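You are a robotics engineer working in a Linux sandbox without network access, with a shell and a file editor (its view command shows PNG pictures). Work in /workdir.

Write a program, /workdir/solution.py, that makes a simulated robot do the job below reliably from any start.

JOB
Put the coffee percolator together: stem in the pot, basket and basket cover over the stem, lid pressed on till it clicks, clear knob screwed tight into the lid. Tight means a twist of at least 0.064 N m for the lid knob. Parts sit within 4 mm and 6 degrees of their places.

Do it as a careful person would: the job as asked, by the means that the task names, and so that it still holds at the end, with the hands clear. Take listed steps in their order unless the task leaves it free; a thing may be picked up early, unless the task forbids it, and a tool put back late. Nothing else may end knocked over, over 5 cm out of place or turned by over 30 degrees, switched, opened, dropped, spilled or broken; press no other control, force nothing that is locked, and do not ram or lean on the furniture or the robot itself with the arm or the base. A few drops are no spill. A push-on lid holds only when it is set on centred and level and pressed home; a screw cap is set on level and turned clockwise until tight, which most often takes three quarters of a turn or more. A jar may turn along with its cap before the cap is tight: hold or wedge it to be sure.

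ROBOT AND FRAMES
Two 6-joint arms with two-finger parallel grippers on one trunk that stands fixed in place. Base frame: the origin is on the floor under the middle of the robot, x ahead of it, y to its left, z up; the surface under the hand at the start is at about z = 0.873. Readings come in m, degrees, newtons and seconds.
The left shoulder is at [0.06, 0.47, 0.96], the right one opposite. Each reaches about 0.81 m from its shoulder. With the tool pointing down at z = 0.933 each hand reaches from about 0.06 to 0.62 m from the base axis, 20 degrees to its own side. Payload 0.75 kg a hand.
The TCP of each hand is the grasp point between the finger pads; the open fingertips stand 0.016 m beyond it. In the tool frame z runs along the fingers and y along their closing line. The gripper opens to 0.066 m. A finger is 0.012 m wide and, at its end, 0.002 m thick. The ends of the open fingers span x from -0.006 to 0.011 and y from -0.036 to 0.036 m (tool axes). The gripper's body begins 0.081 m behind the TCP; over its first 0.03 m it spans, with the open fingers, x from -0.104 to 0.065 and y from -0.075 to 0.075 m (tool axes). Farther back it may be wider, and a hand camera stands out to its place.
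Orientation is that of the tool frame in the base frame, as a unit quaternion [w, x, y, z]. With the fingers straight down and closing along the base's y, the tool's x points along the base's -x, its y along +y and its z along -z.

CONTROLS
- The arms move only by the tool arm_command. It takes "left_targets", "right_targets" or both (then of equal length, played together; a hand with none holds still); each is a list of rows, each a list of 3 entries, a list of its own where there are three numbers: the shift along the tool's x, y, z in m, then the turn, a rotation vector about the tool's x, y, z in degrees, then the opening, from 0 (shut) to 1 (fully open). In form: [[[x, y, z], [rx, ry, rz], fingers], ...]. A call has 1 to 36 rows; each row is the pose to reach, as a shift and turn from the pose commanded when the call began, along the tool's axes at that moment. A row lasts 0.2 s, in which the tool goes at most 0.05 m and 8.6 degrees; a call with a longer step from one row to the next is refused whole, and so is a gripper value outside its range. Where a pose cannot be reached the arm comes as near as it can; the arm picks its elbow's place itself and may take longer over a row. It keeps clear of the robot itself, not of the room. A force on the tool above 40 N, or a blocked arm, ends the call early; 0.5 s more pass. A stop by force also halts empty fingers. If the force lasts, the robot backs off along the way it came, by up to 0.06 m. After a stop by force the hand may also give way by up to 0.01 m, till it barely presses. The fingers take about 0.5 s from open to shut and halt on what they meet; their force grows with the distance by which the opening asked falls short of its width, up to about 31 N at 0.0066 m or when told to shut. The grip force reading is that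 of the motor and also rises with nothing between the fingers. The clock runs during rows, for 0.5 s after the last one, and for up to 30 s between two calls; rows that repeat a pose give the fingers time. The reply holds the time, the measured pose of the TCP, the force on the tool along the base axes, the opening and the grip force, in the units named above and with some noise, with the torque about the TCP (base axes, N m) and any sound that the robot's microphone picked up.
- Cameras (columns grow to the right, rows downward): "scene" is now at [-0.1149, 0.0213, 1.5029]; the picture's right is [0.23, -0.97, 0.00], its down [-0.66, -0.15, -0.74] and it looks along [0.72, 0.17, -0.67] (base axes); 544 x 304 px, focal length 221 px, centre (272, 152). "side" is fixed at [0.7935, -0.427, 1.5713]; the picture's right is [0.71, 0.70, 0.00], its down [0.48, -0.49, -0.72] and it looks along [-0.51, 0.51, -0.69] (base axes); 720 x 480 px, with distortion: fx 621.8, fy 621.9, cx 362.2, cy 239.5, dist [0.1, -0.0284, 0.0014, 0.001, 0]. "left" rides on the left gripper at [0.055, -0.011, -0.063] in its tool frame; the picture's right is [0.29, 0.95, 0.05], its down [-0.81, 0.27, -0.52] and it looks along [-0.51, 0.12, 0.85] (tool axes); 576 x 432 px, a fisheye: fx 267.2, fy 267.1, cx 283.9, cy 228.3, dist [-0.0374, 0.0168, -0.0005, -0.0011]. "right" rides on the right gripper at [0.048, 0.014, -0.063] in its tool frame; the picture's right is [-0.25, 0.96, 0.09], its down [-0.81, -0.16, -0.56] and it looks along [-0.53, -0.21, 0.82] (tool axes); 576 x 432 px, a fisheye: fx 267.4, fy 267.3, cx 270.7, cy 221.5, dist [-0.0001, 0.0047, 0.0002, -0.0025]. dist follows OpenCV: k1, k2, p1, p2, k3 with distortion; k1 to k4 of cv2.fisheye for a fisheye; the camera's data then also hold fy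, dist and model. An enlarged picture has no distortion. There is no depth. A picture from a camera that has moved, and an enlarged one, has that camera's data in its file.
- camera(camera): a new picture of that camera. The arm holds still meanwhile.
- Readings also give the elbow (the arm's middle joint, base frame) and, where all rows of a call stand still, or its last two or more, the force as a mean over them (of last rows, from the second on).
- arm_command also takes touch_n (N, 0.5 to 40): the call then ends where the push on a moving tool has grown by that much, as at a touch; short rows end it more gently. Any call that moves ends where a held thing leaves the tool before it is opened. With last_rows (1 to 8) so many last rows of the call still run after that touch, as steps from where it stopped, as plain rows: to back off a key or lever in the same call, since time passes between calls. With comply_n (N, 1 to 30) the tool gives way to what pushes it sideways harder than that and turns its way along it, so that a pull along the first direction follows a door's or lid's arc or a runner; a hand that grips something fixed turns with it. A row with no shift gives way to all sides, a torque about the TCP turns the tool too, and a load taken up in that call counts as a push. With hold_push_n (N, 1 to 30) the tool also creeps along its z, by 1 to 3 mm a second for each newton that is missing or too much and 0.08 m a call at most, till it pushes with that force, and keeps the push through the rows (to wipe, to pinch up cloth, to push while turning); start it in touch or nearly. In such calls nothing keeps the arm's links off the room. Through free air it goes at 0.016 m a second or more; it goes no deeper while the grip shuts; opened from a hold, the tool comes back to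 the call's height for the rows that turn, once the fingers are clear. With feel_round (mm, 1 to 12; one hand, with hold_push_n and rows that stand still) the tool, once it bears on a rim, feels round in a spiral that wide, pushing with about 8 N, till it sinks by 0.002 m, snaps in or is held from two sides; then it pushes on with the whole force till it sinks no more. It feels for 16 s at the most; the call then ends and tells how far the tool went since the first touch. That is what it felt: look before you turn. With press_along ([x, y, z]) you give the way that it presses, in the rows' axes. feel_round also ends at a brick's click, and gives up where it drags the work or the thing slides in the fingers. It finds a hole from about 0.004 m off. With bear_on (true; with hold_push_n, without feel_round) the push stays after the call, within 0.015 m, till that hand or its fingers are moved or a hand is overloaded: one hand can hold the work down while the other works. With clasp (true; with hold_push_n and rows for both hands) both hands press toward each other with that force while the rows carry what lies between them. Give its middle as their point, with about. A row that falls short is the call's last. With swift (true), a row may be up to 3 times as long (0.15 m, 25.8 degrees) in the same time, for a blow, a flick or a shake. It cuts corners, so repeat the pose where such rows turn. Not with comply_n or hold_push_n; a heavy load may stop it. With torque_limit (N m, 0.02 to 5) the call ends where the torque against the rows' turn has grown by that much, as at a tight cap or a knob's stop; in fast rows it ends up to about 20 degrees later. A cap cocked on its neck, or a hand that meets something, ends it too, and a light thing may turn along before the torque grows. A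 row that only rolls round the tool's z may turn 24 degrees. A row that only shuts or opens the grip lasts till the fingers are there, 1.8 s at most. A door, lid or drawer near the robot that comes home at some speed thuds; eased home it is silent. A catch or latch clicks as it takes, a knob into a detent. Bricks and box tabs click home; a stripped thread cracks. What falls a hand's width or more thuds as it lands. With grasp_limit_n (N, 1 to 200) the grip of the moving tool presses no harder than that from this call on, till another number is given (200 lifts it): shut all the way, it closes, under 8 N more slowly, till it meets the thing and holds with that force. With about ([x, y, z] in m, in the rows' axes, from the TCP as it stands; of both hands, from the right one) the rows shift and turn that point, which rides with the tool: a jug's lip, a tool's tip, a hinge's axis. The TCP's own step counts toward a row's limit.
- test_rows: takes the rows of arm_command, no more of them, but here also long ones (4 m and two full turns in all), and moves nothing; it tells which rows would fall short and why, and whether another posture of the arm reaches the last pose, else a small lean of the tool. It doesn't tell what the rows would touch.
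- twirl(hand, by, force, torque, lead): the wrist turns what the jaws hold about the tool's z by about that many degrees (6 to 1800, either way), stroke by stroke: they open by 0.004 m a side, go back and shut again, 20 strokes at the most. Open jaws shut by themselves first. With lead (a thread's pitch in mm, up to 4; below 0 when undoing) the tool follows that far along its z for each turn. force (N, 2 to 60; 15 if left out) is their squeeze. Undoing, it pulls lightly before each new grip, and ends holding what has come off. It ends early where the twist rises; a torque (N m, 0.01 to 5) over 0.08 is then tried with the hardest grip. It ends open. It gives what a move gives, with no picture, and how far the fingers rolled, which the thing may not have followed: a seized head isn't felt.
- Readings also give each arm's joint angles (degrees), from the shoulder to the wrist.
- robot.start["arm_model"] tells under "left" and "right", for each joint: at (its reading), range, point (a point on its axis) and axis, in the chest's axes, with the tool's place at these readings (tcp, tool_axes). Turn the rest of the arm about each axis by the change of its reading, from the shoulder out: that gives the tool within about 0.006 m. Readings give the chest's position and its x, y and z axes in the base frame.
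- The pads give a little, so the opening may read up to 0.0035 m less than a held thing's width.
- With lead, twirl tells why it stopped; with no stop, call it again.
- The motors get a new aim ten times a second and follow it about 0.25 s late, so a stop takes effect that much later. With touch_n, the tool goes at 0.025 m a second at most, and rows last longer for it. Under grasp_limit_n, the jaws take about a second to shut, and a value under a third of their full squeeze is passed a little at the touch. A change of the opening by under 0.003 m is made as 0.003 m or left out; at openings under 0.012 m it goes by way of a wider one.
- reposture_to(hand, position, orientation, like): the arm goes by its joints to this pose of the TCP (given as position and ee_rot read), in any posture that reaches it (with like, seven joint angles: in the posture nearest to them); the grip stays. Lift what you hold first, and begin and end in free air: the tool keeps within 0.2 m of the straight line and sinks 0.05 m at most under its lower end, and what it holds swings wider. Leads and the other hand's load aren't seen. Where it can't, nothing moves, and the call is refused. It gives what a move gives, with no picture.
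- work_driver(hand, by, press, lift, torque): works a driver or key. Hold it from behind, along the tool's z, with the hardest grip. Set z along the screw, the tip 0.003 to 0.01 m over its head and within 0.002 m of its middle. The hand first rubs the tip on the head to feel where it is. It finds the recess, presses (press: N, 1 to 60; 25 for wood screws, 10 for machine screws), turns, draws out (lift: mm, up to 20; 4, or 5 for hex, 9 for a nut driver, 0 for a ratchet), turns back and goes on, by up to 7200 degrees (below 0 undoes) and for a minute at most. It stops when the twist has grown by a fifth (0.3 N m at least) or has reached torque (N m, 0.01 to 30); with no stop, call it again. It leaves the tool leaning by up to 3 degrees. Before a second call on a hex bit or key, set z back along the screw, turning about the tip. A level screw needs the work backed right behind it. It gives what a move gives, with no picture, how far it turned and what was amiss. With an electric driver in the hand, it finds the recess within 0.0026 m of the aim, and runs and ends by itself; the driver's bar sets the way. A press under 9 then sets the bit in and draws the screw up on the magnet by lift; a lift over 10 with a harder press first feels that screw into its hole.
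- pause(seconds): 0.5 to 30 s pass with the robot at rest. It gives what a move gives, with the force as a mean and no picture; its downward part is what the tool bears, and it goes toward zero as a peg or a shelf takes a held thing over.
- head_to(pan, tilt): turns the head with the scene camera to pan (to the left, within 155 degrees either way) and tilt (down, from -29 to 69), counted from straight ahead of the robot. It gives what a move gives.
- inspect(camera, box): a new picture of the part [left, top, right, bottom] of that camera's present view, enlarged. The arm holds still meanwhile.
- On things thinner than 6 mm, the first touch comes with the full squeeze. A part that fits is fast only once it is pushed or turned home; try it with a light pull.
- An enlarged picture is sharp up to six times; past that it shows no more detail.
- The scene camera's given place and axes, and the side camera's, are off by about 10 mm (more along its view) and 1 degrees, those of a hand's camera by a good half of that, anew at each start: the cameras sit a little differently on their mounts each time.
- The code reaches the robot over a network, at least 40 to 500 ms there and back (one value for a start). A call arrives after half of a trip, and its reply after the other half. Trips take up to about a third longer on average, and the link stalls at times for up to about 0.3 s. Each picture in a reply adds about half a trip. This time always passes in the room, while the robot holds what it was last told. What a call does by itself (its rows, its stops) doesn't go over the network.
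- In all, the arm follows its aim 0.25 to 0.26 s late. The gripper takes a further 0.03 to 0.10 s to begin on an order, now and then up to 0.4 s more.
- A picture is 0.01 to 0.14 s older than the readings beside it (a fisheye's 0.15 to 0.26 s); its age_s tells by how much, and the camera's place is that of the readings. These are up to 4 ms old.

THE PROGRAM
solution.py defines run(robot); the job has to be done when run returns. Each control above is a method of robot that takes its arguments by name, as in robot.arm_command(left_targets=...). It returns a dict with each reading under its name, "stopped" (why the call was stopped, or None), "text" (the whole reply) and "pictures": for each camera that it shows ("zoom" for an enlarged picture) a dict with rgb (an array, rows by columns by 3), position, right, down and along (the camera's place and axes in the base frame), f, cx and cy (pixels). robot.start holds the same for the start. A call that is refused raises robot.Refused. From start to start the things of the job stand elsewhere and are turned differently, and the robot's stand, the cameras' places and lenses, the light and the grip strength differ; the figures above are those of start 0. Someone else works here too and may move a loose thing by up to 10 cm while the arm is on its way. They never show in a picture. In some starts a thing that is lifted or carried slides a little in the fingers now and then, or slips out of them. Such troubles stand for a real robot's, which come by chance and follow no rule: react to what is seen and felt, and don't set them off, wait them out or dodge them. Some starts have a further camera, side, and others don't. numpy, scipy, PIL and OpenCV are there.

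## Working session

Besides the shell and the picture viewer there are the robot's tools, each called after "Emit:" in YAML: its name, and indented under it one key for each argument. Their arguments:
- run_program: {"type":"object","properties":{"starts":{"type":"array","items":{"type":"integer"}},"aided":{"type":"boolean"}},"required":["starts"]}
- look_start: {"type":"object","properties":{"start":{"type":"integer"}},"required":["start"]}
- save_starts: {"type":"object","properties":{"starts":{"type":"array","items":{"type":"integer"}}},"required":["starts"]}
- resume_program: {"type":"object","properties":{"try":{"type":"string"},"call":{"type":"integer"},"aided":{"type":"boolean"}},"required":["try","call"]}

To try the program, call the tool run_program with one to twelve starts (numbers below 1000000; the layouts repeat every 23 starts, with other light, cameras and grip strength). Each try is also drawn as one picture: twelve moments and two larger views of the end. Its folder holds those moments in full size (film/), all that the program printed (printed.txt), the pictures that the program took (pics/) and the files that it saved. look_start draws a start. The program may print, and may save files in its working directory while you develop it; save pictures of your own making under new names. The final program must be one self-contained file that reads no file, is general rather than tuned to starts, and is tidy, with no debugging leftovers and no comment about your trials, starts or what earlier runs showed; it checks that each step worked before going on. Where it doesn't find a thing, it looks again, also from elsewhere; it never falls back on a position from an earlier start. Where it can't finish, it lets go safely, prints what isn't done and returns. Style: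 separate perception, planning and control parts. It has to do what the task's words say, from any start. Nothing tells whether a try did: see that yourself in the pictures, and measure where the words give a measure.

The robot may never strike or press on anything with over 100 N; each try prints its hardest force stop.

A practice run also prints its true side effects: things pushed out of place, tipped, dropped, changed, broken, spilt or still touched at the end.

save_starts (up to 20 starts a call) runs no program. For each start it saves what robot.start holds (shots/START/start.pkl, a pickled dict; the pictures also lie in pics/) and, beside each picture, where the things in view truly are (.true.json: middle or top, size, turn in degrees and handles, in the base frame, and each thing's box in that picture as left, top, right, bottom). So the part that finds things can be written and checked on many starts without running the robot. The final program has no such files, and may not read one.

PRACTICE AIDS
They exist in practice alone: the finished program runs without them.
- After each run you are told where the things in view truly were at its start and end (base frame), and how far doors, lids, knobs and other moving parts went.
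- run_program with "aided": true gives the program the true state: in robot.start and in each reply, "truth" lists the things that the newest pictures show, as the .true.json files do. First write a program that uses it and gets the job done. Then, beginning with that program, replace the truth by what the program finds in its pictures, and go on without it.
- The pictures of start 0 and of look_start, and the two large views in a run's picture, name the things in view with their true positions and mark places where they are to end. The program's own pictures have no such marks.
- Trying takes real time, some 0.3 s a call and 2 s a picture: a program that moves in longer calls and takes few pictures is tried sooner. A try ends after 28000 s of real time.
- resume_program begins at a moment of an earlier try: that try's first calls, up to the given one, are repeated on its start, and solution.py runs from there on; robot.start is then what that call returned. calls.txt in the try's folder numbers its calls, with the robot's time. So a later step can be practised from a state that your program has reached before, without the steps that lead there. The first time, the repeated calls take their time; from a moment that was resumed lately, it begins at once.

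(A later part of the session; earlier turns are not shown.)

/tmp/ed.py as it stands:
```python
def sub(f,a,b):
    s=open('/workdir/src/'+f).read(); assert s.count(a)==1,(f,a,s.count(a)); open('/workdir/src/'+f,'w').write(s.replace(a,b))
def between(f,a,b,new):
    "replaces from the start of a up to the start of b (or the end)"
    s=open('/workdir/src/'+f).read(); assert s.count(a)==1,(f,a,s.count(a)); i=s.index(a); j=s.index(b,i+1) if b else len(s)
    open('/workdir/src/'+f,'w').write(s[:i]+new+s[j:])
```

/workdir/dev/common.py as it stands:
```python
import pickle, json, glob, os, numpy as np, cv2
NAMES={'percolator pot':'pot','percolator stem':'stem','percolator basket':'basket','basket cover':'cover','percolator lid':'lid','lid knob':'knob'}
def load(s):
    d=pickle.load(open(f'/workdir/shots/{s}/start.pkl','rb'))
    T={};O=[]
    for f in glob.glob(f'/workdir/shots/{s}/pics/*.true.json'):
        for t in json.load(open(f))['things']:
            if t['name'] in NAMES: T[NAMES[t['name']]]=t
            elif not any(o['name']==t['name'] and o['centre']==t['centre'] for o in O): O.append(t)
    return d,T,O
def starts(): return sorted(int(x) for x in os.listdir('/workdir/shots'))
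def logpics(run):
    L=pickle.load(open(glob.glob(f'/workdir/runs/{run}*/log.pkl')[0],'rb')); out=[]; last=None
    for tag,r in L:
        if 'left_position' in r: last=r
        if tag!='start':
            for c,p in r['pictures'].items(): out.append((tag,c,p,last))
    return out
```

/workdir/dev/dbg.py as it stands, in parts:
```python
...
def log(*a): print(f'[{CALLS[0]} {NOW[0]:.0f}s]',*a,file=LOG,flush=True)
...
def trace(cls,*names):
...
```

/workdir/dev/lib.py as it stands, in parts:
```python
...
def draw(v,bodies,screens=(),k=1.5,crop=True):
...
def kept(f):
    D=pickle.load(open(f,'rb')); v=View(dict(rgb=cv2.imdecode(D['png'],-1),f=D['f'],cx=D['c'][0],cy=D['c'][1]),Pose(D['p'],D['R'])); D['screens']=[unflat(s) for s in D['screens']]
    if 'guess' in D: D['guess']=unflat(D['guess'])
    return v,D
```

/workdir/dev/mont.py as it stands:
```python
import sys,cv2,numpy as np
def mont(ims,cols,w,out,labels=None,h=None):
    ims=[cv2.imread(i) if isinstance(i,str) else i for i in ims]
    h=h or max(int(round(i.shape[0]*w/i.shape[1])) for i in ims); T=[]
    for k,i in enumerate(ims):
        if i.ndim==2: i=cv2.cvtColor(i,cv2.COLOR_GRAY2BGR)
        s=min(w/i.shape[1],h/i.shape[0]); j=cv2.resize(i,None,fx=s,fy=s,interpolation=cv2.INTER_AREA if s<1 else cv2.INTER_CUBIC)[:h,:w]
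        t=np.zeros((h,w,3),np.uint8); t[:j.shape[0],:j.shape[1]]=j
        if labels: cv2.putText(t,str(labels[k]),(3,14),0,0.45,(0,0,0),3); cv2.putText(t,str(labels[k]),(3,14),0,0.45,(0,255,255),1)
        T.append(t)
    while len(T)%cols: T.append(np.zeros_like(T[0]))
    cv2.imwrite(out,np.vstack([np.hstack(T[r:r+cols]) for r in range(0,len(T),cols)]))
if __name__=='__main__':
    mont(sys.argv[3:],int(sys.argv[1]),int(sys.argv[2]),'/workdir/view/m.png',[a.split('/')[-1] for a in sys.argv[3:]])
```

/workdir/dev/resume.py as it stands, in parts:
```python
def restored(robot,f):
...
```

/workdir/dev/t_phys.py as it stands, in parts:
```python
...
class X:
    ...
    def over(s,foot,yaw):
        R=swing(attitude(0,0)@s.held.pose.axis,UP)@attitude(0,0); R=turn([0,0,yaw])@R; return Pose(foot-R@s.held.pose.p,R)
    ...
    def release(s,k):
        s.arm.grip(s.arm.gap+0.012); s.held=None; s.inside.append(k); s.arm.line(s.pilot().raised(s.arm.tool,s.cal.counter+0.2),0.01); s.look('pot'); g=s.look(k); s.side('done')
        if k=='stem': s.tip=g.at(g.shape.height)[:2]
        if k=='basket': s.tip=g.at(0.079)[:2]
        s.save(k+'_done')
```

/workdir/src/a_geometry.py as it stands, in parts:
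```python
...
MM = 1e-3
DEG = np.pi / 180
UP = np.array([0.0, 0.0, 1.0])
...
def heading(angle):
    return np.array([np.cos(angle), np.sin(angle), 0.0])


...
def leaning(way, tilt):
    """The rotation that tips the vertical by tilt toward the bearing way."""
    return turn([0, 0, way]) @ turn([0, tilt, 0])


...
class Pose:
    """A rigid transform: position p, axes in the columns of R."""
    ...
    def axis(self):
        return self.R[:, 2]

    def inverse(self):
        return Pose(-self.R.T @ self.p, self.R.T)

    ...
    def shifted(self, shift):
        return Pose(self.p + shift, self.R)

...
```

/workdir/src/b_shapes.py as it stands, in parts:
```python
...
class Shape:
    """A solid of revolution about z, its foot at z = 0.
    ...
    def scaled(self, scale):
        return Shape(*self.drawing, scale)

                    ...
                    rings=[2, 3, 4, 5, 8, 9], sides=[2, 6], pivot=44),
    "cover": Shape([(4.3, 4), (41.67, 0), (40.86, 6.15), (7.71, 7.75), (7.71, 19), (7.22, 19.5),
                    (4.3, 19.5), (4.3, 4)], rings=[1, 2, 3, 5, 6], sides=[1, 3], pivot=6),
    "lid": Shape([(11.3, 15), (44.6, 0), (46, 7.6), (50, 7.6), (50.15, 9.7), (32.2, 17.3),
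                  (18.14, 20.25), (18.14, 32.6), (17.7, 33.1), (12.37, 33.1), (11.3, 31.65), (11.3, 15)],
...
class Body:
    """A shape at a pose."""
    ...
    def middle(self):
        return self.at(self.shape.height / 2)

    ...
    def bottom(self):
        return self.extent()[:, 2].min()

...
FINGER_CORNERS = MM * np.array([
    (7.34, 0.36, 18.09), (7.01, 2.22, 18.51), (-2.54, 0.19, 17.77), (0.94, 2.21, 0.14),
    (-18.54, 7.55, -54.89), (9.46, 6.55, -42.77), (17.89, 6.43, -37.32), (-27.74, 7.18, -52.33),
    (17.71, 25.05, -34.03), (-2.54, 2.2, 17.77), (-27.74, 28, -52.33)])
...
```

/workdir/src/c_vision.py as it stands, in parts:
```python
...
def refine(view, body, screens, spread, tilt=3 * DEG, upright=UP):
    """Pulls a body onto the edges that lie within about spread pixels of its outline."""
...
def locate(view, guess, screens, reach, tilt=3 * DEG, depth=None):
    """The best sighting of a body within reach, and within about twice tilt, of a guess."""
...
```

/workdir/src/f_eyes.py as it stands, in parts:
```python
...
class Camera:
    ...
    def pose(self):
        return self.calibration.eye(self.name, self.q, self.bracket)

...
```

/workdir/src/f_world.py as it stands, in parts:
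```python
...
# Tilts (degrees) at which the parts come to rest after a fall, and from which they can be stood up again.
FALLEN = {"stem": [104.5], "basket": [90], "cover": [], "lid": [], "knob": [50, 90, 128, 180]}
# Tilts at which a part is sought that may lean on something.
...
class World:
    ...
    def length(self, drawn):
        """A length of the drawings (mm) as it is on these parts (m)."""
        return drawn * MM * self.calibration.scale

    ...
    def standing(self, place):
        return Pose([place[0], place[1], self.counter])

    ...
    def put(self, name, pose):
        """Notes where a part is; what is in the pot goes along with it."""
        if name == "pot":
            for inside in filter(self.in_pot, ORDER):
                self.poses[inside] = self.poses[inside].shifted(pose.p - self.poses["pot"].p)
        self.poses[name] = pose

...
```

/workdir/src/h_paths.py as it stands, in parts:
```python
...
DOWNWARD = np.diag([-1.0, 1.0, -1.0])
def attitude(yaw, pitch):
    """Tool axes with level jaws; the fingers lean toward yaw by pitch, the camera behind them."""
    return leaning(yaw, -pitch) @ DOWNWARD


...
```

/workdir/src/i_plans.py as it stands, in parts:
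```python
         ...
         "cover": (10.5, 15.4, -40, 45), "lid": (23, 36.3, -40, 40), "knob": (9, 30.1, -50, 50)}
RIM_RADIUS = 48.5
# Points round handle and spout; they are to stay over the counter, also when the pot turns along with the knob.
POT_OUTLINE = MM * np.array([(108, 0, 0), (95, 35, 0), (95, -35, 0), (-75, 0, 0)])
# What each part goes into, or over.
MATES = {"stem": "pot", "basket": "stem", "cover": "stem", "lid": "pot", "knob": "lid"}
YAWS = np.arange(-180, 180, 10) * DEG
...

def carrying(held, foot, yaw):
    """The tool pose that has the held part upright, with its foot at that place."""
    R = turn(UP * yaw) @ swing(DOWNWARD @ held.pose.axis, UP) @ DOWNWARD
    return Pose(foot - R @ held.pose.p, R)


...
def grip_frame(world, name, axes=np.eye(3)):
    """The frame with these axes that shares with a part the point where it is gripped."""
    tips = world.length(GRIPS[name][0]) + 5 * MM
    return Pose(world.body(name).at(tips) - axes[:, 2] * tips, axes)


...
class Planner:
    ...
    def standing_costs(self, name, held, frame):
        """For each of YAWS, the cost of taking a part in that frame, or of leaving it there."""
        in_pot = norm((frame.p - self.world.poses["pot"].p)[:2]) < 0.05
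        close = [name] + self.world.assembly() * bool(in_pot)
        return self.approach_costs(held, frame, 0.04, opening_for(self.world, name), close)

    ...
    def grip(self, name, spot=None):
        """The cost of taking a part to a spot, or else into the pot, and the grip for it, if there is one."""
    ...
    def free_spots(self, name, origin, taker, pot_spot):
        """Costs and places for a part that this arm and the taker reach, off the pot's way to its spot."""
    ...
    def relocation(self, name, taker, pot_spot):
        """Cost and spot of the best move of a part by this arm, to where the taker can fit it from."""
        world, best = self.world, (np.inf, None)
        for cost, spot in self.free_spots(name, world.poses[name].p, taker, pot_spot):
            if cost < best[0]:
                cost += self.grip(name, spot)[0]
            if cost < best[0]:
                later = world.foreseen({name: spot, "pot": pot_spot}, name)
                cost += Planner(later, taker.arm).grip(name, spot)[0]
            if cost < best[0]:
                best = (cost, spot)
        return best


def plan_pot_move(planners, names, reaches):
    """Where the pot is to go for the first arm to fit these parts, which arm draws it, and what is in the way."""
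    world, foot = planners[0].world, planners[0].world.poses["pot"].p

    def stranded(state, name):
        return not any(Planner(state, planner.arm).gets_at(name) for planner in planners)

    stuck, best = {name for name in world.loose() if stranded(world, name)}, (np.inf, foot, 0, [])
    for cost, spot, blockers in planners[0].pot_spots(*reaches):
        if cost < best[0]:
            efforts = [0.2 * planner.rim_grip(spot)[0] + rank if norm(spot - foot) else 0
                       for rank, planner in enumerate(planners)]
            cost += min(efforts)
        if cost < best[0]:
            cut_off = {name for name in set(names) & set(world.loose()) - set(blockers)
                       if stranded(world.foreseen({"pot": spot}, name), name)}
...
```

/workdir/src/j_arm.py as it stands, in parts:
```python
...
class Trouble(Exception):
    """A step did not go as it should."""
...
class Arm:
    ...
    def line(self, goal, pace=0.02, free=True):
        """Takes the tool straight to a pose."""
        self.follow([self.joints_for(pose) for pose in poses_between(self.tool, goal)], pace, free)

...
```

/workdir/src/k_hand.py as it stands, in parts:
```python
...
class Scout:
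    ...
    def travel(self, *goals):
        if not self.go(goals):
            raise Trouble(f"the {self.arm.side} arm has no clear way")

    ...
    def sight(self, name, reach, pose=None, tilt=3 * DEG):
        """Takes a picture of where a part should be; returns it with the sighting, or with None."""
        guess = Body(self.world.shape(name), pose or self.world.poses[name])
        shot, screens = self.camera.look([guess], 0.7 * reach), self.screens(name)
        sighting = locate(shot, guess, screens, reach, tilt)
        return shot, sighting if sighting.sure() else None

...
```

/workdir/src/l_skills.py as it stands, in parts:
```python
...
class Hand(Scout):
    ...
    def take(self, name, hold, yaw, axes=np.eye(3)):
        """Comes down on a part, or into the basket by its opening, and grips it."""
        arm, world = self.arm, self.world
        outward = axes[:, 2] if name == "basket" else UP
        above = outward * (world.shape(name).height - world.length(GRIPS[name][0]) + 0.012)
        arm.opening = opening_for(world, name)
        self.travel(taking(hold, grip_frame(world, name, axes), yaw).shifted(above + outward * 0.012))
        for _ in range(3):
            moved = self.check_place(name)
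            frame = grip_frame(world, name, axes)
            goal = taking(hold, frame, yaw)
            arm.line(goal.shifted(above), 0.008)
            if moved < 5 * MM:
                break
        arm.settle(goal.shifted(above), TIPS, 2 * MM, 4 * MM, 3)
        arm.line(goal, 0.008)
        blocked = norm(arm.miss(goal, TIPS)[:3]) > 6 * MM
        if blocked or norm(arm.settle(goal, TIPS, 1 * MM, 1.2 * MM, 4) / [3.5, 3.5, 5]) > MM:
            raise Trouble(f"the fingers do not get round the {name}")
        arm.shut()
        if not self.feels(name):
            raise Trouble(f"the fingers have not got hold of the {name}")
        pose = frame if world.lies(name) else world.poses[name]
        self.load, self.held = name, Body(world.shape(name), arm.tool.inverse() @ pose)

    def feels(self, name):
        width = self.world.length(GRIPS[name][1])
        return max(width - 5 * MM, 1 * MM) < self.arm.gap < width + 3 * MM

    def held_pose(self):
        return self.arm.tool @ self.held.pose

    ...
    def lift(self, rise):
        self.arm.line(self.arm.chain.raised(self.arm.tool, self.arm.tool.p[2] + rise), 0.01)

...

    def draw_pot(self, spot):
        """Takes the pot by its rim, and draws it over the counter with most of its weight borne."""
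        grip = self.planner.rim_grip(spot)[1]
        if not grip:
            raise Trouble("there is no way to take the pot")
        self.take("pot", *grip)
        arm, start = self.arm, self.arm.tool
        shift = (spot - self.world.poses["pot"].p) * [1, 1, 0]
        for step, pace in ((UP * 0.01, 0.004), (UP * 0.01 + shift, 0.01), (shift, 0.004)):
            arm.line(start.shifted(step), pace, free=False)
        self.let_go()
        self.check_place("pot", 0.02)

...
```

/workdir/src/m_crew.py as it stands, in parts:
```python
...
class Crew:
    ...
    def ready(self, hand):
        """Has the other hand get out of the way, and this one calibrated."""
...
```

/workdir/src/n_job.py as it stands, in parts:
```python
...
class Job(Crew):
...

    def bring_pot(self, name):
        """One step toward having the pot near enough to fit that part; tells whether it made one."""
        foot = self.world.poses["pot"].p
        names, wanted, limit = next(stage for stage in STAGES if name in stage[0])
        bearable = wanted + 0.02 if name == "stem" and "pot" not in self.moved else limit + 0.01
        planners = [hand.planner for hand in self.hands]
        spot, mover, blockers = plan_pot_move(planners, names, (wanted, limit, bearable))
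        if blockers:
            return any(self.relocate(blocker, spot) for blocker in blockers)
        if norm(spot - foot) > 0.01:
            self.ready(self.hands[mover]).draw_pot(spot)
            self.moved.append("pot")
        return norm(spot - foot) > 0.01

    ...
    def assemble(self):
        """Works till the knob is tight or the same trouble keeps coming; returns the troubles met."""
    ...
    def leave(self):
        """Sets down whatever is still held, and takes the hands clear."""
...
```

```bash
cd /workdir && cat src/h_paths.py && grep -n "def attitude" -A8 src/*.py && grep -n "def leaning" -A5 src/*.py && grep -n "def swing" -A8 src/*.py && grep -n "def raised" -A14 src/*.py
```

```text
# ---------------------------------------------------------------------------
# Planning: clearance and paths
# ---------------------------------------------------------------------------

PAD_MIDDLE, FINGERTIP, FULL_GAP = 2.4 * MM, 17.5 * MM, 66 * MM
DOWNWARD = np.diag([-1.0, 1.0, -1.0])


def attitude(yaw, pitch):
    """Tool axes with level jaws; the fingers lean toward yaw by pitch, the camera behind them."""
    return leaning(yaw, -pitch) @ DOWNWARD


def yaw_of(tool):
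    return bearing(tool.R[:, 1]) - np.pi / 2


def hand_balls(gap):
    """Balls (x, y, z, radius) that stand for the gripper, in the tool frame."""
    outline = np.array([(-70, -28, 22, 36), (-53, -28, 20, 30), (-36, -22, 18, 25), (17.5, -3, 7.5, 2)])
    levels = [[np.interp(z, outline[:, 0], column) for column in outline.T]
              for z in np.r_[np.arange(17.5, -43, -5), -52, -61, -70]]
    fingers = [(x, side * (y + gap / 2 / MM), z, 1) for z, back, front, thick in levels
               for x in (back, front) for y in (0, thick) for side in (-1, 1)]
    rail = [(x, y, -100, 22) for x in (-15, 15) for y in (-57, -30, 0, 30, 57)]
    housing = [(x, 0, z, 31) for x in (-50, -80) for z in (-108, -130)]
    camera = [(55, y, -76, 20) for y in (-15, 15)]
    wrist = [(0, 0, z, 45) for z in (-135, -170, -200)]
    return np.array(fingers + rail + housing + camera + wrist) * MM


def body_balls(body):
    return np.c_[body.extent(), np.full(len(body.extent()), 1 * MM)]


# Each part as upright tubes (inner radius, outer radius, top), in mm.
TUBES = {"pot": [(47, 51, 135)], "stem": [(0, 39.5, 12), (0, 8.7, 64), (0, 3.9, 143)],
         "basket": [(37, 38.6, 44.4), (0, 6.8, 44.4)], "cover": [(0, 41.7, 7), (0, 7.8, 19.5)],
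         "lid": [(0, 50, 13), (0, 38, 19), (0, 18.2, 33)], "knob": [(0, 15, 28.4)]}
# The pot's spout and handle as posts (distance toward the handle, radius, top), in mm.
POT_POSTS = [(-58, 12, 134), (62, 10, 128), (74, 11, 128), (86, 12, 126)]


def tubes_of(world, name):
    """Tubes (x, y, inner radius, outer radius, top) that hold a part where it is."""
    body = world.body(name)
    foot = body.pose.p
    if world.lies(name):
        points = np.vstack([body.extent(), np.linspace(foot, body.at(body.shape.height), 9)])
        return [(x, y, 0, 8 * MM, z) for x, y, z in points]
    tubes = [(*foot[:2], inner, outer, foot[2] + top) for inner, outer, top in world.length(np.array(TUBES[name]))]
    if name == "pot":
        for out, radius, top in world.length(np.array(POT_POSTS)):
            tubes.append((*(foot + heading(world.handle) * out)[:2], 0, radius, foot[2] + top))
    return tubes


class Room:
    """What a hand must keep off: the counter, upright tubes, and balls."""

    def __init__(self, counter, tubes, balls=()):
        self.counter = counter
        self.tubes = np.reshape(tubes, (-1, 5))
        self.balls = np.reshape(balls, (-1, 4))

    def clearance(self, balls):
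        """The least gap to any of these balls; gaps over 0.05 m are not told apart."""
        points, radii = balls[:, None, :3], balls[:, 3:]
        low, high = (balls[:, :3] - radii).min(axis=0) - 0.05, (balls[:, :3] + radii).max(axis=0) + 0.05
        places, outer = self.tubes[:, :2], self.tubes[:, 3:4]
        tubes = self.tubes[(self.tubes[:, 4] > low[2])
                           & np.all((places + outer > low[:2]) & (places - outer < high[:2]), axis=1)]
        out = np.hypot(points[..., 0] - tubes[:, 0], points[..., 1] - tubes[:, 1])
        beside = np.maximum(out - tubes[:, 3], np.where(tubes[:, 2] > 0, tubes[:, 2] - out, -1))
        above = points[..., 2] - tubes[:, 4]
        to_tubes = np.hypot(beside.clip(0), above.clip(0)) + np.maximum(beside, above).clip(None, 0)
        to_balls = norm(points - self.balls[:, :3]) - self.balls[:, 3]
        to_counter = np.where(radii > 5 * MM, points[..., 2] - self.counter, 1.0)
        return min((np.hstack([to_tubes, to_balls, to_counter]) - radii).min(), 0.05)


def arm_balls(chain, q, hand):
    """Balls of a whole arm in the base frame, given those of its hand."""
    elbow, wrist, tool = chain.skeleton(q)
    forearm = np.c_[np.linspace(wrist, elbow, 6)[1:], np.full(5, 0.04)]
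    return np.vstack([np.c_[tool.to_world(hand[:, :3]), hand[:, 3]], forearm])


def sweep(start, goal, long_way):
    """Poses from start to goal that turn about the vertical, so that a held part stays upright."""
    swivel = wrap(yaw_of(goal) - yaw_of(start))
    swivel -= long_way * 2 * np.pi * (1 if swivel > 0 else -1)
    lean = turn_vector(turn(-UP * swivel) @ goal.R @ start.R.T)
    shift = goal.p - start.p
    count = int(max(norm(shift) / 0.018, np.hypot(swivel, norm(lean)) / (6 * DEG))) + 1
    return [Pose(start.p + shift * f, turn(UP * swivel * f) @ turn(lean * f) @ start.R)
            for f in np.arange(1, count + 1) / count]


class Pilot:
    """Finds clear ways for one arm with a given hand and load."""

    def __init__(self, chain, room, gap, load=None):
        self.chain, self.room, self.load = chain, room, load
        self.hand = np.vstack([hand_balls(gap)] + ([body_balls(load)] if load else []))

    def clearance(self, tool):
        q = self.chain.inverse(tool)
        return -1.0 if q is None else self.room.clearance(arm_balls(self.chain, q, self.hand))

    def passable(self, start, poses, margin):
        last = self.chain.inverse(start)
        for tool in poses:
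            q = self.chain.inverse(tool)
            if q is None or (last is not None and abs(q - last).max() > 35 * DEG):
                return False
            if self.room.clearance(arm_balls(self.chain, q, self.hand)) < margin(tool):
                return False
            last = q
        return True

    def drawn_in(self, tool, height):
        """The pose at that height, nearer to the shoulder by as much as lets the hand turn there."""
        out = (tool.p - self.chain.shoulder) * [1, 1, 0]
        rise = height - self.chain.hand * tool.axis[2] - self.chain.shoulder[2]
        stretch = np.sqrt(max((self.chain.upper + self.chain.fore - 0.03) ** 2 - rise ** 2, 0))
        reach = max(stretch - self.chain.hand * norm(tool.axis[:2]), 0.3)
        return Pose(np.r_[(self.chain.shoulder + unit(out) * min(norm(out), reach))[:2], height], tool.R)

    def legs(self, start, goal, upright):
        yield sweep(start, goal, long_way=False)
        a, b = self.chain.inverse(start), self.chain.inverse(goal)
        if a is None or b is None:
            return
        if abs(b - a)[5] > 120 * DEG:
            yield sweep(start, goal, long_way=True)
        if not upright:
            count = int((abs(b - a) * [3, 3, 2, 1, 1, 1]).max() / (6 * DEG)) + 2
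            yield [self.chain.forward(q) for q in np.linspace(a, b, count)[1:]]

    def detours(self, start, goal):
        """Stops for ways up, over and down, ever higher, and last for the straight way."""
        level = max(start.p[2], goal.p[2])
        for height in level + np.array([0, 0.03, 0.06, 0.1, 0.14, 0.18, 0.22]):
            ends = self.chain.raised(start, height), self.chain.raised(goal, height)
            near = [self.drawn_in(end, height) for end in ends]
            for middle in ([], near[:1], near[1:], near):
                yield [ends[0], *middle, ends[1]]
        yield []

    def route(self, start, goal):
        """Tool poses from start to goal, or None. Only near its ends may the way be narrow."""
        ends = [(end, self.clearance(end) - 2 * MM) for end in (start, goal)]
        for upright, wanted in itertools.product((True, False) if self.load else (False,), (0.025, 0.012)):
            def margin(tool):
                return min([wanted] + [max(room, -0.02) + 0.3 * norm((tool.p - end.p)[:2])
                                       for end, room in ends])

            for stops in self.detours(start, goal):
                poses = []
                for a, b in zip([start] + stops, stops + [goal]):
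                    leg = next((way for way in self.legs(a, b, upright) if self.passable(a, way, margin)), None)
                    if leg is None:
                        break
                    poses += leg
                else:
                    return poses
        return None
src/h_paths.py:9:def attitude(yaw, pitch):
src/h_paths.py-10-    """Tool axes with level jaws; the fingers lean toward yaw by pitch, the camera behind them."""
src/h_paths.py-11-    return leaning(yaw, -pitch) @ DOWNWARD
src/h_paths.py-12-
src/h_paths.py-13-
src/h_paths.py-14-def yaw_of(tool):
src/h_paths.py-15-    return bearing(tool.R[:, 1]) - np.pi / 2
src/h_paths.py-16-
src/h_paths.py-17-
src/a_geometry.py:56:def leaning(way, tilt):
src/a_geometry.py-57-    """The rotation that tips the vertical by tilt toward the bearing way."""
src/a_geometry.py-58-    return turn([0, 0, way]) @ turn([0, tilt, 0])
src/a_geometry.py-59-
src/a_geometry.py-60-
src/a_geometry.py-61-def wrap(angle):
src/a_geometry.py:43:def swing(a, b):
src/a_geometry.py-44-    """The least rotation that takes direction a to direction b."""
src/a_geometry.py-45-    return turn(unit(np.cross(a, b)) * angle_between(a, b))
src/a_geometry.py-46-
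src/a_geometry.py-47-
src/a_geometry.py-48-def heading(angle):
src/a_geometry.py-49-    return np.array([np.cos(angle), np.sin(angle), 0.0])
src/a_geometry.py-50-
src/a_geometry.py-51-
src/g_kinematics.py:59:    def raised(self, tool, height):
src/g_kinematics.py-60-        """The pose lifted toward that height, as far as the arm reaches."""
src/g_kinematics.py-61-        while tool.p[2] < height - 0.005 and self.inverse(tool.shifted(UP * 0.015)) is not None:
src/g_kinematics.py-62-            tool = tool.shifted(UP * 0.01)
src/g_kinematics.py-63-        return tool
src/g_kinematics.py-64-
src/g_kinematics.py-65-    def hinges(self, q):
src/g_kinematics.py-66-        """A point on each joint's axis, and that axis."""
src/g_kinematics.py-67-        elbow, wrist, tool = self.skeleton(q)
src/g_kinematics.py-68-        across, fore = heading(self.mirror * q[0] + np.pi / 2), unit(wrist - elbow)
src/g_kinematics.py-69-        axes = [self.mirror * UP, across, across, self.mirror * fore,
src/g_kinematics.py-70-                turn(self.mirror * q[3] * fore) @ across, self.mirror * tool.axis]
src/g_kinematics.py-71-        return np.array([self.shoulder] * 2 + [elbow] + [wrist] * 3), np.array(axes)
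src/g_kinematics.py-72-
src/g_kinematics.py-73-    def jacobian(self, q, point):
```

```bash
cd /workdir/dev && cat > under.py <<'EOF'
from lib import *
fs=sorted(glob.glob('/workdir/runs/061_start190/*_under.pkl'))
S=pickle.load(open('/workdir/runs/061_start190/state_up.pkl','rb')) if 0 else None
V=[kept(f) for f in fs]
pot=[s for s in V[0][1]['screens'] if isinstance(s,Body)]
sc=pot[0].shape.scale; cz=min(b.pose.p[2] for b in pot); print(sc,cz)
def shape(r1,r2,z2,z3):
    return Shape([(4.3,z3),(r2,z2),(r1,0),(41.67, 0), (40.86, 6.15), (7.71, 7.75), (7.71, 19), (7.22, 19.5),(4.3, 19.5), (4.3, z3)], rings=[0,1,2,3,4,5,7,8], sides=[3,5], pivot=6).scaled(sc)
par=[40.0,39.5,4.2,6]
def fit(par,poses):
    sh=shape(*par); return [refine(v,Body(sh,p),D['screens'],3,5*DEG,-UP) for (v,D),p in zip(V,poses)]
sh=shape(*par)
poses=[locate(v,Body(sh,Pose([0.356,0.075,cz+0.0195],leaning(0,np.pi))),D['screens'],0.016,5*DEG).pose for v,D in V]
best=np.mean([s.score for s in fit(par,poses)]); print(best)
for step in (0.5,0.25,0.1):
  for it in range(3):
    for k in range(4):
        for d in (-step,step):
            p=list(par); p[k]+=d; ss=fit(p,poses); m=np.mean([s.score for s in ss])
            if m>best: best,par,poses=m,p,[s.pose for s in ss]
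  print(par,best)
ss=fit(par,poses)
for s in ss: print(s.score,s.pose.p/MM,s.pose.axis)
mont([draw(v,s,D['screens']) for (v,D),s in zip(V,ss)],3,500,'/workdir/view/m.png')
EOF
python3 under.py
```

```text
1.0137081404878954 0.8705317394295593
0.5811982456289436
[40.0, 40.0, 4.2, 4.5] 0.7525328788924769
[40.0, 40.0, 3.95, 4.0] 0.7700979376130299
[40.1, 40.1, 4.05, 4.1] 0.7828892264040922
0.7722760251792611 [365.878  73.955 888.199] [ 0.     0.002 -1.   ]
0.878606927608743 [362.836  74.644 887.416] [-0.003  0.007 -1.   ]
0.7916526329705851 [365.464  74.546 888.071] [ 0.002  0.005 -1.   ]
0.8228295095226634 [364.259  73.868 887.532] [ 0.006  0.    -1.   ]
0.6492737896254336 [364.744  72.106 888.709] [ 0.     0.005 -1.   ]
```

View /workdir/view/m.png

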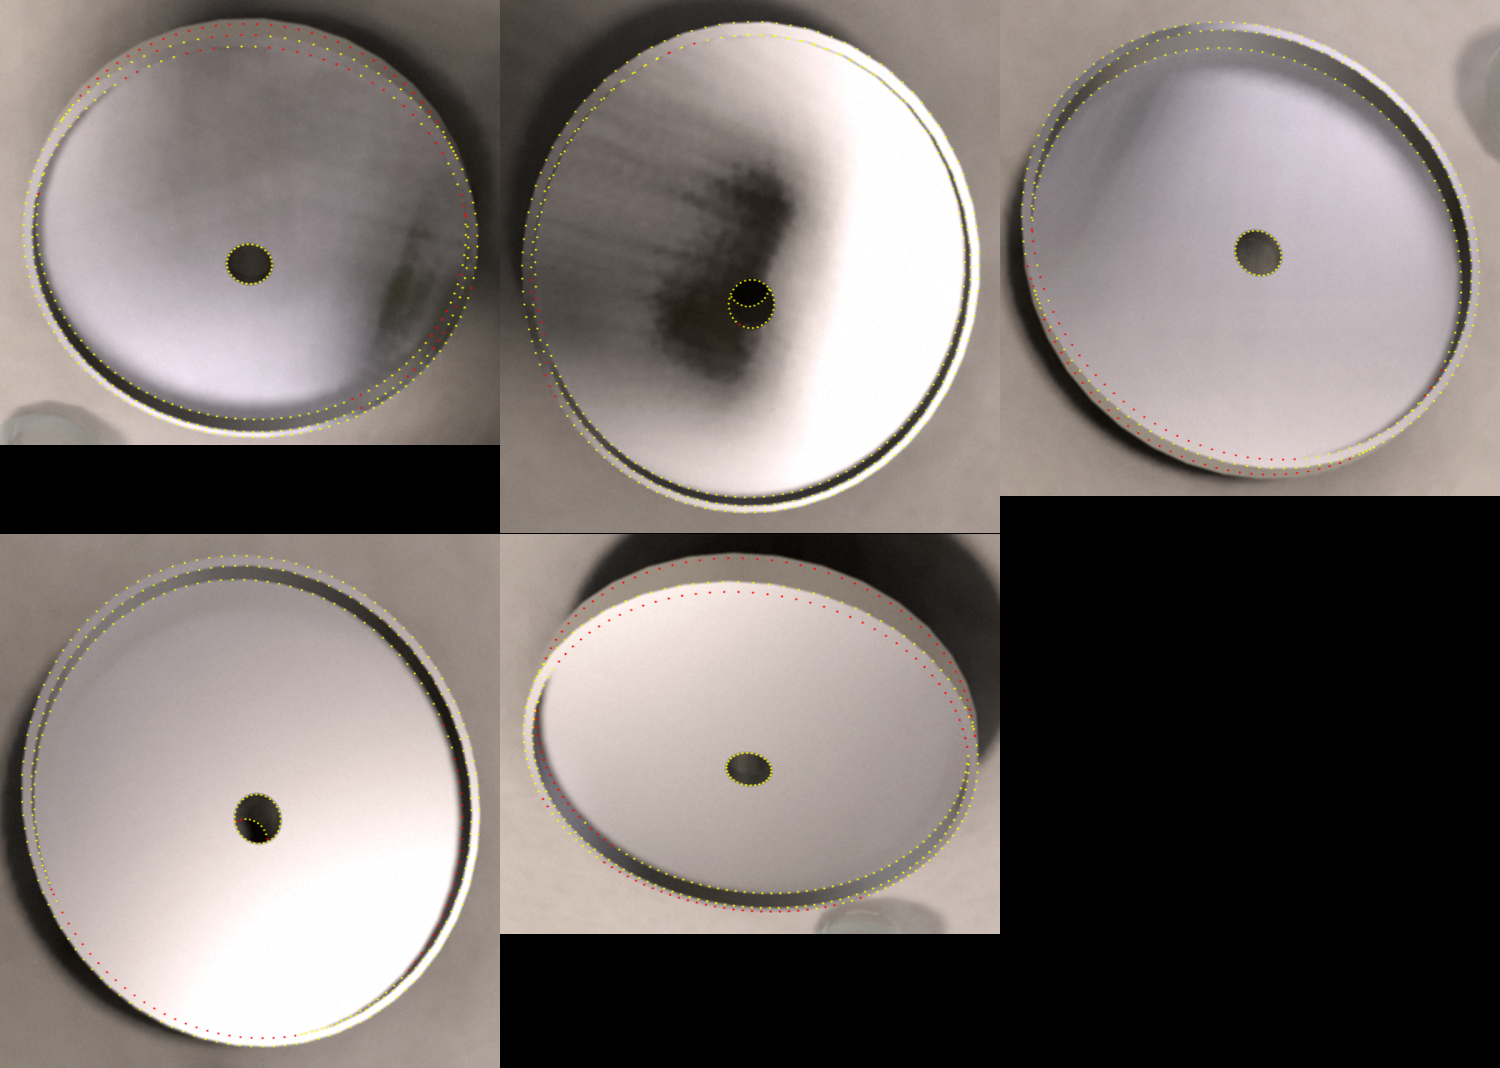

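```bash
cd /workdir/dev && cat ed.py resume.py t_res.py && sed -n 1,200p dbg.py | cut -c1-220 | head -90
```

```text
def sub(f,a,b):
    s=open('/workdir/src/'+f).read(); assert s.count(a)==1,(f,a,s.count(a)); open('/workdir/src/'+f,'w').write(s.replace(a,b))
def between(f,a,b,new):
    "replaces from the start of a up to the start of b (or the end)"
    s=open('/workdir/src/'+f).read(); assert s.count(a)==1,(f,a,s.count(a)); i=s.index(a); j=s.index(b,i+1) if b else len(s)
    open('/workdir/src/'+f,'w').write(s[:i]+new+s[j:])
def restored(robot,f):
    D=pickle.load(open(f,'rb')); robot.start={**D['start'],**{k:v for k,v in robot.start.items() if k!='pictures'},'pictures':{}}
    r=robot.pause(seconds=0.5); robot.start.update({k:v for k,v in r.items() if k!='pictures'}); CALLS[0]=D['calls']+1
    J=Job(Counting(robot)); c,W=J.calibration,J.world; c.state,c.covariance=D['state'].copy(),D['cov']
    c.prior=c.state.copy(); c.SPREAD=np.where(np.diag(D['cov'])**.5<0.98*c.SPREAD,0.02*c.SPREAD,c.SPREAD)
    W.poses={k:Pose(*v) for k,v in D['poses'].items()}; W.fitted=list(D['fitted']); W.handle=D['handle']; W.worktop=Worktop.__new__(Worktop); W.worktop.__dict__=D['top']
    for h,k in zip(J.hands,D['calibrated']): h.calibrated=k
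    J.surveyed=J.first_view=True
    return J
def truth(robot,cam='scene'): return {NAMES[t['name']]:(t['centre'],t['tilt'],t['yaw']) for t in robot.camera(camera=cam)['truth'] if t['name'] in NAMES}
def run(robot):
    t0,f,n=min([(119,'050_start142/state_c059','stem'),(224,'050_start145/state_c102','basket'),(218,'050_start152/state_c104','basket')],key=lambda c:abs(c[0]-robot.start['time']))
    J=restored(robot,f'/workdir/runs/{f}.pkl'); J.missing={n}; J.elusive={n}; J.moved=['pot']; log(f)
    st=J.step
    def step():
        st(); J.tight=n in J.world.fitted
    J.step=step; t=J.assemble(); J.leave(); log('END',t)
import pickle,os,time
NAMES={'percolator pot':'pot','percolator stem':'stem','percolator basket':'basket','basket cover':'cover','percolator lid':'lid','lid knob':'knob'}
np.set_printoptions(precision=1,suppress=True,linewidth=200)
NP=[0]; LOG=open('log.txt','w'); CALLS=[0]; NOW=[0]
def log(*a): print(f'[{CALLS[0]} {NOW[0]:.0f}s]',*a,file=LOG,flush=True)
def snap(v,bodies,screens,tag):
    k=min(1.5,1400/v.rgb.shape[1]); im=cv2.resize(np.ascontiguousarray(v.rgb[...,::-1]),None,fx=k,fy=k,interpolation=cv2.INTER_CUBIC)
    for b in bodies:
        P,T,_=v.open_outline(b,screens)
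        if len(P)==0: continue
        u,n=v.trace(P,T); w=v.match(u,n,1.2)[1]; u=(u+.5)*k-.5
        for i,x in enumerate(u): cv2.circle(im,tuple(np.rint(x*16).astype(int)),12,(0,0,255) if w[i]<0.4 else (0,255,255),-1,cv2.LINE_AA,4)
    NP[0]+=1; cv2.imwrite(f'v{NP[0]:03d}_{tag}.jpg',im)
class Counting:
    def __init__(s,r): s._r=r
    def __getattr__(s,k):
        f=getattr(s._r,k)
        if k in('start','Refused'): return f
        def g(**a):
            CALLS[0]+=1; r=f(**a); NOW[0]=r.get('time',NOW[0])
            if r.get('heard') or r.get('stopped'): log('!!',r.get('heard'),r.get('stopped'))
            return r
        return g
def keep(v,tag,**more):
    pickle.dump(dict(png=cv2.imencode('.png',v.rgb)[1],f=v.focal,c=v.centre+.5,p=v.pose.p,R=v.pose.R,**more),open(f'v{NP[0]:03d}_{tag}.pkl','wb'))
def flat(b): return ('block',b.planes) if isinstance(b,Block) else (nameof(b.shape),b.shape.scale,b.pose.p,b.pose.R)
def nameof(shape): return next(k for k in SHAPES if SHAPES[k].drawing[0] is shape.drawing[0])
_locate,_find=locate,find; DEPTH=[0]
def locate(view,guess,screens,reach,*a,**k):
    g=_locate(view,guess,screens,reach,*a,**k)
    if isinstance(guess.shape,Fingers): log('  fingers %.2f'%g.score)
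    elif not DEPTH[0]:
        n=nameof(guess.shape); snap(view,[g],screens,n); keep(view,n,guess=flat(guess),screens=[flat(s) for s in screens],reach=reach); h=g.shape.pivot
        log(f'  v{NP[0]} {n} sc {g.score:.2f} sh {g.shown:.2f} lk {likeness(view,g,screens):.2f} r{reach/MM:.0f} d',(g.at(h)-guess.at(h))/MM,'tilt',g.pose.axis[:2]/DEG)
    return g
def find(view,shape,rests,middle,reach,screens,depth):
    DEPTH[0]+=1; g=_find(view,shape,rests,middle,reach,screens,depth); DEPTH[0]-=1; n=nameof(shape)
    if view.camera!='scene' or not g or n=='knob' or CALLS[0]>12: snap(view,[g] if g else [],screens,'find_'+n)
    if view.camera!='scene' or not g or CALLS[0]>12: keep(view,'find_'+n,name=n,scale=shape.scale,middle=middle,reach=reach,screens=[flat(s) for s in screens])
    log(f'  v{NP[0]} find {n} {view.camera} rests {len(rests)}',g and f'lk {likeness(view,g,screens):.2f} {g.pose.p/MM} {g.pose.axis[2]:.2f}')
    return g
def trace(cls,*names):
    for n in names:
        def make(f,n=n):
            def g(s,*a,**k):
                log(n.upper(),getattr(getattr(s,'arm',None),'side',''),*[x if isinstance(x,(str,int,float)) else x/MM for x in a if isinstance(x,(str,int,np.ndarray)) and np.ndim(x)<2])
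                try: return f(s,*a,**k)
                except Trouble as e:
                    if not getattr(e,'seen',0): e.seen=1; log('TROUBLE',e)
                    raise
            return g
        if hasattr(cls,n): setattr(cls,n,make(getattr(cls,n)))
def dump(job,tag):
    w=job.world; pickle.dump(dict(start={k:v for k,v in job.robot.start.items() if k!='pictures'},state=w.calibration.state[:32],cov=w.calibration.covariance,poses={k:(p.p,p.R) for k,p in w.poses.items()},fitted=w.fitted
```

```bash
cd /workdir && cat src/j_arm.py
```

```text
# ---------------------------------------------------------------------------
# Control: one arm
# ---------------------------------------------------------------------------

SAG = np.array([0, 0.165, 0.147, 1.05, 1.0, 0]) * DEG
FRICTION = np.array([0.27, 0.22, 0.35, 0.17, 0.13, 0.3]) * DEG
FRICTION_PER_LOAD = np.array([0, 0.07, 0, 0, 0, 0]) * DEG
COMPLIANCE = np.array([0.29, 0.29, 0.29, 1.15, 1.15, 1.15]) * DEG
SCATTER_ONWARD = np.array([0.08, 0.10, 0.13, 0.15, 0.15, 0.15]) * DEG
SCATTER_BACK = np.array([0.12, 0.22, 0.33, 0.17, 0.17, 0.17]) * DEG


class Trouble(Exception):
    """A step did not go as it should."""


class Missing(Trouble):
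    """A part is not where it was believed to be."""

    def __init__(self, name):
        super().__init__(f"the {name} is not where it was expected")
        self.name = name


class Arm:
    """Moves one arm in the calibrated frame, allowing for the sag and friction of its joints."""

    def __init__(self, robot, side, calibration):
        self.robot, self.side, self.calibration = robot, side, calibration
        self.chain = calibration.chains[side]
        self.sounds = []
        self.read(robot.start)
        self.opening = self.gap
        self.sense, self.friction = np.zeros(6), FRICTION.copy()
        self.resync()

    def read(self, reply):
        self.reply = reply
        q = np.array(reply[self.side + "_joint angles"])[JOINTS] * DEG
        place = self.chain.forward(q).p
        J = self.chain.jacobian(q, place)[:3]
        miss = reply[self.side + "_position"] - place
        self.q = q + J.T @ np.linalg.solve(J @ J.T + 0.04 * np.eye(3), miss)
        self.gap = reply[self.side + "_finger_gap"]
        self.sounds += re.findall(r"[a-z]+", str(reply.get("heard") or ""))

    def resync(self):
        """Guesses the motors' aim afresh, after the robot has changed it by itself."""
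        self.aim, self.unsure = self.q + self.lag(self.q, 0), np.ones(6, bool)

    def lag(self, q, sense):
        load = self.chain.gravity(q)
        return sense * (self.friction + FRICTION_PER_LOAD * abs(load)) - SAG * load

    @property
    def tool(self):
        return self.calibration.tool(self.side, self.q)

    def joints_for(self, tool):
        q = self.chain.inverse(tool)
        if q is None:
            raise Trouble(f"the {self.side} arm cannot reach {np.round(tool.p, 3)}")
        return q - self.calibration.offsets(self.side)

    def send(self, aims):
        """Plays rows through these aims of the motors."""
        base = self.chain.forward(self.aim).inverse()
        poses = [base @ self.chain.forward(aim) for aim in aims]
        fingers = float(np.clip(self.opening / FULL_GAP, 0, 1))
        rows = [[pose.p.tolist(), (turn_vector(pose.R) / DEG).tolist(), fingers] for pose in poses]
        self.read(self.robot.arm_command(**{self.side + "_targets": rows}))
        self.aim = aims[-1]
        if self.reply["stopped"]:
            self.resync()
            raise Trouble(f"the {self.side} arm was stopped: {self.reply['stopped']}")

    def rows_between(self, a, b, pace):
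        step = self.chain.forward(a).step_to(self.chain.forward(b))
        share = max(norm(step[:3]) / pace, norm(step[3:]) / (7 * DEG), abs(b - a).max() / (8 * DEG))
        if share <= 1:
            return [b]
        marks = np.linspace(a, b, int(np.ceil(1.1 * share)) + 1)
        return [row for p, q in zip(marks, marks[1:]) for row in self.rows_between(p, q, 1.2 * pace)]

    def follow(self, path, pace=0.025, free=True):
        """Goes through a path of joint angles, by at most pace a row."""
        start, last, aims = self.q, self.q, [self.aim]
        for q in path:
            moving = abs(q - last) > 0.04 * DEG
            self.sense = np.where(moving, np.sign(q - last), self.sense)
            last = np.where(moving, q, last)
            aim = np.where(moving, q + self.lag(q, self.sense), aims[-1])
            aims += self.rows_between(aims[-1], aim, pace)
        aims = aims[1:] + aims[-1:]
        for first in range(0, len(aims), 36):
            self.send(aims[first:first + 36])
        if free:
            self.learn_lag(last != start, abs(self.q - start) > 0.3 * DEG)

    def learn_lag(self, driven, moved):
        """Takes in how far the driven joints came to rest behind their aim."""
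        surplus = driven * (self.aim - self.q - self.lag(self.q, self.sense))
        lesson = 0.25 * surplus * ~self.unsure
        self.aim = self.aim - np.where(self.unsure, surplus, lesson)
        self.friction = np.clip(self.friction + self.sense * lesson, FRICTION - 0.25 * DEG,
                                FRICTION + 0.25 * DEG)
        self.unsure &= ~moved

    def line(self, goal, pace=0.02, free=True):
        """Takes the tool straight to a pose."""
        self.follow([self.joints_for(pose) for pose in poses_between(self.tool, goal)], pace, free)

    def miss(self, goal, point):
        """Shift of a point of the tool, and turn, that are left to the goal."""
        return np.r_[goal.to_world(point) - self.tool.to_world(point), self.tool.step_to(goal)[3:]]

    def nudge(self, goal, point, across, height, free=True):
        """One small move toward the goal, by those joints that promise the least error."""
        weights = 1 / np.r_[across, across, height, [1.2 * DEG] * 3]
        miss = self.miss(goal, point) * weights
        J = self.chain.jacobian(self.q + self.calibration.offsets(self.side), self.tool.to_world(point))
        J *= weights[:, None]
        options = []
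        for used in lattice(*[[0, 1]] * 6)[1:]:
            A = J * used
            step = np.linalg.solve(A.T @ A + np.eye(6) / (3 * DEG) ** 2, A.T @ miss)
            scatter = np.where(step * self.sense > 0, SCATTER_ONWARD, SCATTER_BACK)
            left = norm(miss - A @ step)
            options.append((left > 0.75 * norm(miss), left ** 2 + ((A * scatter) ** 2).sum(), step))
        self.follow([self.q + min(options, key=lambda option: option[:2])[2]], 3 * MM, free)

    def settle(self, goal, point, across, height, tries=8):
        """Corrects till a point of the tool is where the goal has it; returns what is left."""
        for _ in range(tries):
            miss = self.miss(goal, point)
            if norm(miss[:2]) < across and abs(miss[2]) < height and norm(miss[3:]) < 2 * DEG:
                break
            self.nudge(goal, point, across, height)
        return self.miss(goal, point)[:3]

    def grip(self, opening):
        self.opening = opening
        self.send([self.aim] * 3)

    def shut(self):
        for _ in range(2):
            self.grip(0)

    def pushing(self, q, point, force):
        """The aim at which the arm, held up at q, pushes straight down on a point with that force."""
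        lever = self.chain.jacobian(q + self.calibration.offsets(self.side), point)[2]
        return q + self.lag(q, 0) - COMPLIANCE * lever * force

    def twist(self):
        """The torque about the vertical that the tool feels."""
        return self.reply[self.side + "_wrist_torque"][2]
```

```bash
cd /workdir/dev && cat > e1.py <<'EOF'
from ed import *
between('b_shapes.py','    "cover": Shape(','    "lid": Shape(','''    "cover": Shape([(4.3, 4.1), (40.1, 4.1), (40.1, 0), (41.67, 0), (40.86, 6.15), (7.71, 7.75), (7.71, 19),
                    (7.22, 19.5), (4.3, 19.5), (4.3, 4.1)], rings=[0, 1, 2, 3, 4, 5, 7, 8], sides=[3, 5], pivot=6),
''')
sub('f_world.py','"cover": [], "lid": []','"cover": [180], "lid": []')
sub('i_plans.py','RIM_RADIUS = 48.5\n','''RIM_RADIUS = 48.5
# Radius of the skirt by which a part is turned over, and how deep the fingertips go into it (mm).
SKIRTS = {"cover": (40.9, 4.5), "lid": (44, 6.5)}
''')
sub('i_plans.py','''def carrying(held, foot, yaw):''','''def upturned(world, name):
    return name in SKIRTS and world.poses[name].axis[2] < -0.9


def skirt_holds(world, name):
    """The ways to pinch the skirt of an upturned part, with the hand leaning far back."""
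    (radius, depth), R = world.length(np.array(SKIRTS[name])), attitude(0, 135 * DEG)
    for side in (-1, 1):
        yield Body(world.shape(name), Pose([0, side * radius, depth] - R @ FINGER_CORNERS[2], R).inverse())


def carrying(held, foot, yaw):''')
sub('i_plans.py','''                best = (cost, spot)
        return best
''','''                best = (cost, spot)
        return best

    def turning_over(self, name, taker, pot_spot):
        """The cost of turning a part over, and the grip and the tool pose that stand it on its edge, if any."""
        frame, best = grip_frame(self.world, name, DOWNWARD), (np.inf, None)
        spots = self.free_spots(name, frame.p, taker, pot_spot)
        for held in skirt_holds(self.world, name):
            picks, pilot = self.standing_costs(name, held, frame), self.pilot(0.02, held, [name])
            for (cost, spot), yaw in itertools.product(spots, YAWS):
                part = Body(held.shape, Pose(R=attitude(yaw, 64 * DEG)) @ held.pose)
                edge = spot + heading(yaw) * held.shape.radius
                tool = Pose(edge - np.r_[part.middle[:2], part.bottom()], attitude(yaw, 64 * DEG))
                ends = tool, tool.shifted(-tool.axis * 0.06)
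                cost += picks.min() + max(map(self.strain, ends))
                if cost < best[0] and min(map(pilot.clearance, ends)) > 7 * MM:
                    best = (cost, ((held, YAWS[picks.argmin()], frame.R), tool))
        return best
''')
sub('l_skills.py','''        if not self.feels(name):
            raise Trouble(f"the fingers have not got hold''','''        if not (self.feels(name) or upturned(world, name)):
            raise Trouble(f"the fingers have not got hold''')
sub('l_skills.py','''    def draw_pot(self, spot):''','''    def turn_over(self, name, grip, release):
        """Stands an upturned part on its edge, leaning toward the hand, and draws back so that it tips over."""
        arm = self.arm
        self.take(name, *grip)
        del self.world.poses[name]
        self.lift(0.025)
        if not self.sight(name, 0.01, self.held_pose(), 5 * DEG)[1]:
            raise Trouble(f"the {name} has slipped")
        self.travel(release.shifted(UP * 0.025))
        arm.line(release, 0.006, free=False)
        self.world.put(name, self.world.standing(self.held_pose().p))
        self.load = self.held = None
        arm.grip(0.016)
        arm.line(release.shifted(-release.axis * 0.06), 0.006)
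        self.lift(0.04)

    def draw_pot(self, spot):''')
sub('n_job.py','''            return False
        plans = [''','''            return False
        if upturned(self.world, name):
            return self.turn_over(name, pot_spot)
        plans = [''')
sub('n_job.py','''    def bring_pot(self, name):''','''    def turn_over(self, name, pot_spot):
        """Turns an upturned part over, to be sought anew; tells whether a hand could."""
        def plan(hand):
            return hand.planner.turning_over(name, self.worker.planner, pot_spot)

        hand = min(self.hands, key=lambda hand: plan(hand)[0] + (not hand.calibrated))
        if way := plan(self.ready(hand))[1]:
            hand.turn_over(name, *way)
            self.moved.append(name)
            self.missing.add(name)
        return bool(way)

    def bring_pot(self, name):''')
EOF
python3 e1.py; tail -n +58 dbg.py | cut -c1-400
cat > t_up1.py <<'EOF'
def run(robot):
    J=restored(robot,'/workdir/runs/061_start190/state_up.pkl'); n='cover'; J.missing={n}; J.elusive={n}; J.moved=['pot']
    trace(Hand,'turn_over')
    st=J.step
    def step():
        st(); J.tight=n in J.world.fitted
    J.step=step; t=J.assemble(); J.leave(); log('END',t)
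EOF
cat plan2.py | head -40 | cut -c1-250
```

```text
from lib import *
class A:
    def __init__(s,ch,y): s.chain=ch; s.q=ch.inverse(Pose([0.28,y,1.15],attitude(0,0))); s.gap=0.04
def restore(f):
    D=pickle.load(open(f,'rb')); ch={h:Chain(D['start'],h) for h in('left','right')}; cal=Calibration(ch,0.87); cal.state=D['state']; W=World(cal)
    W.poses={k:Pose(*v) for k,v in D['poses'].items()}; W.fitted=list(D['fitted']); W.handle=D['handle']; W.worktop=Worktop.__new__(Worktop); W.worktop.__dict__=D['top']
    return W,Planner(W,A(ch['left'],.4)),Planner(W,A(ch['right'],-.4))
def pit(h): return round(np.arctan2(-h.pose.axis[0],-h.pose.axis[2])/DEG)
class Fake:
    "stands in for a Hand: does every move at once"
    def __init__(s,p,tag,o): s.planner,s.tag,s.o,s.W=p,tag,o,p.world; s.load=None; s.calibrated=tag=='L'; s.arm=p.arm
    def park(s): pass
    def calibrate(s,n): s.calibrated=True
    def pick(s,k,g): s.load=k; s.h=g[0]; s.c=s.planner.grip(k)[0]; del s.W.poses[k]
    def set_down(s,sp): s.o.append(f'[{s.tag} {s.load} p{pit(s.h)} >{sp[0]:.2f},{sp[1]:.2f}]'); s.W.put(s.load,Pose(sp)); s.load=None
    def draw_pot(s,sp):
        c,g=s.planner.rim_grip(sp)
        if not g: raise Trouble('no rim grip')
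        s.o.append(f"[{s.tag} pot c{c:.1f} {s.planner.reach(s.W.poses['pot'].p):.2f}>{s.planner.reach(sp):.2f} p{pit(g[0])}]"); s.W.put('pot',Pose(sp))
    def set_in(s,k): s.o.append(f'{k[:3]} c{s.c:.1f} p{pit(s.h)}'+(f' d{s.planner.fitting(k,s.h)[2]/MM:.0f}' if k=='basket' else ''))
    def press_home(s): return True
    def let_go(s,r): s.W.put(s.load,s.W.seat(s.load)); s.load=None
    def seated(s,k): return True
def simulate(W,L,R):
    o=[]; J=Job.__new__(Job); J.world=W; J.hands=J.worker,J.helper=[Fake(L,'L',o),Fake(R,'R',o)]; J.moved=[]
    for i in range(16):
        k=next((k for k in ORDER if k not in W.fitted),None)
        if k is None or k not in W.poses: break
        try:
            J.fetch(k)
            if J.worker.load: J.fit(k); W.fitted.append(k)
        except Trouble as e: o.append(f'FAIL {e}'); break
    else: o.append('LOOP')
    return ' '.join(o)
if __name__=='__main__':
    for pat in sys.argv[1:]:
        for f in sorted(glob.glob(f'/workdir/runs/{pat}*/state_survey.pkl')):
            t=time.time(); print(f.split('/')[-2][4:],simulate(*restore(f)),round(time.time()-t))
```

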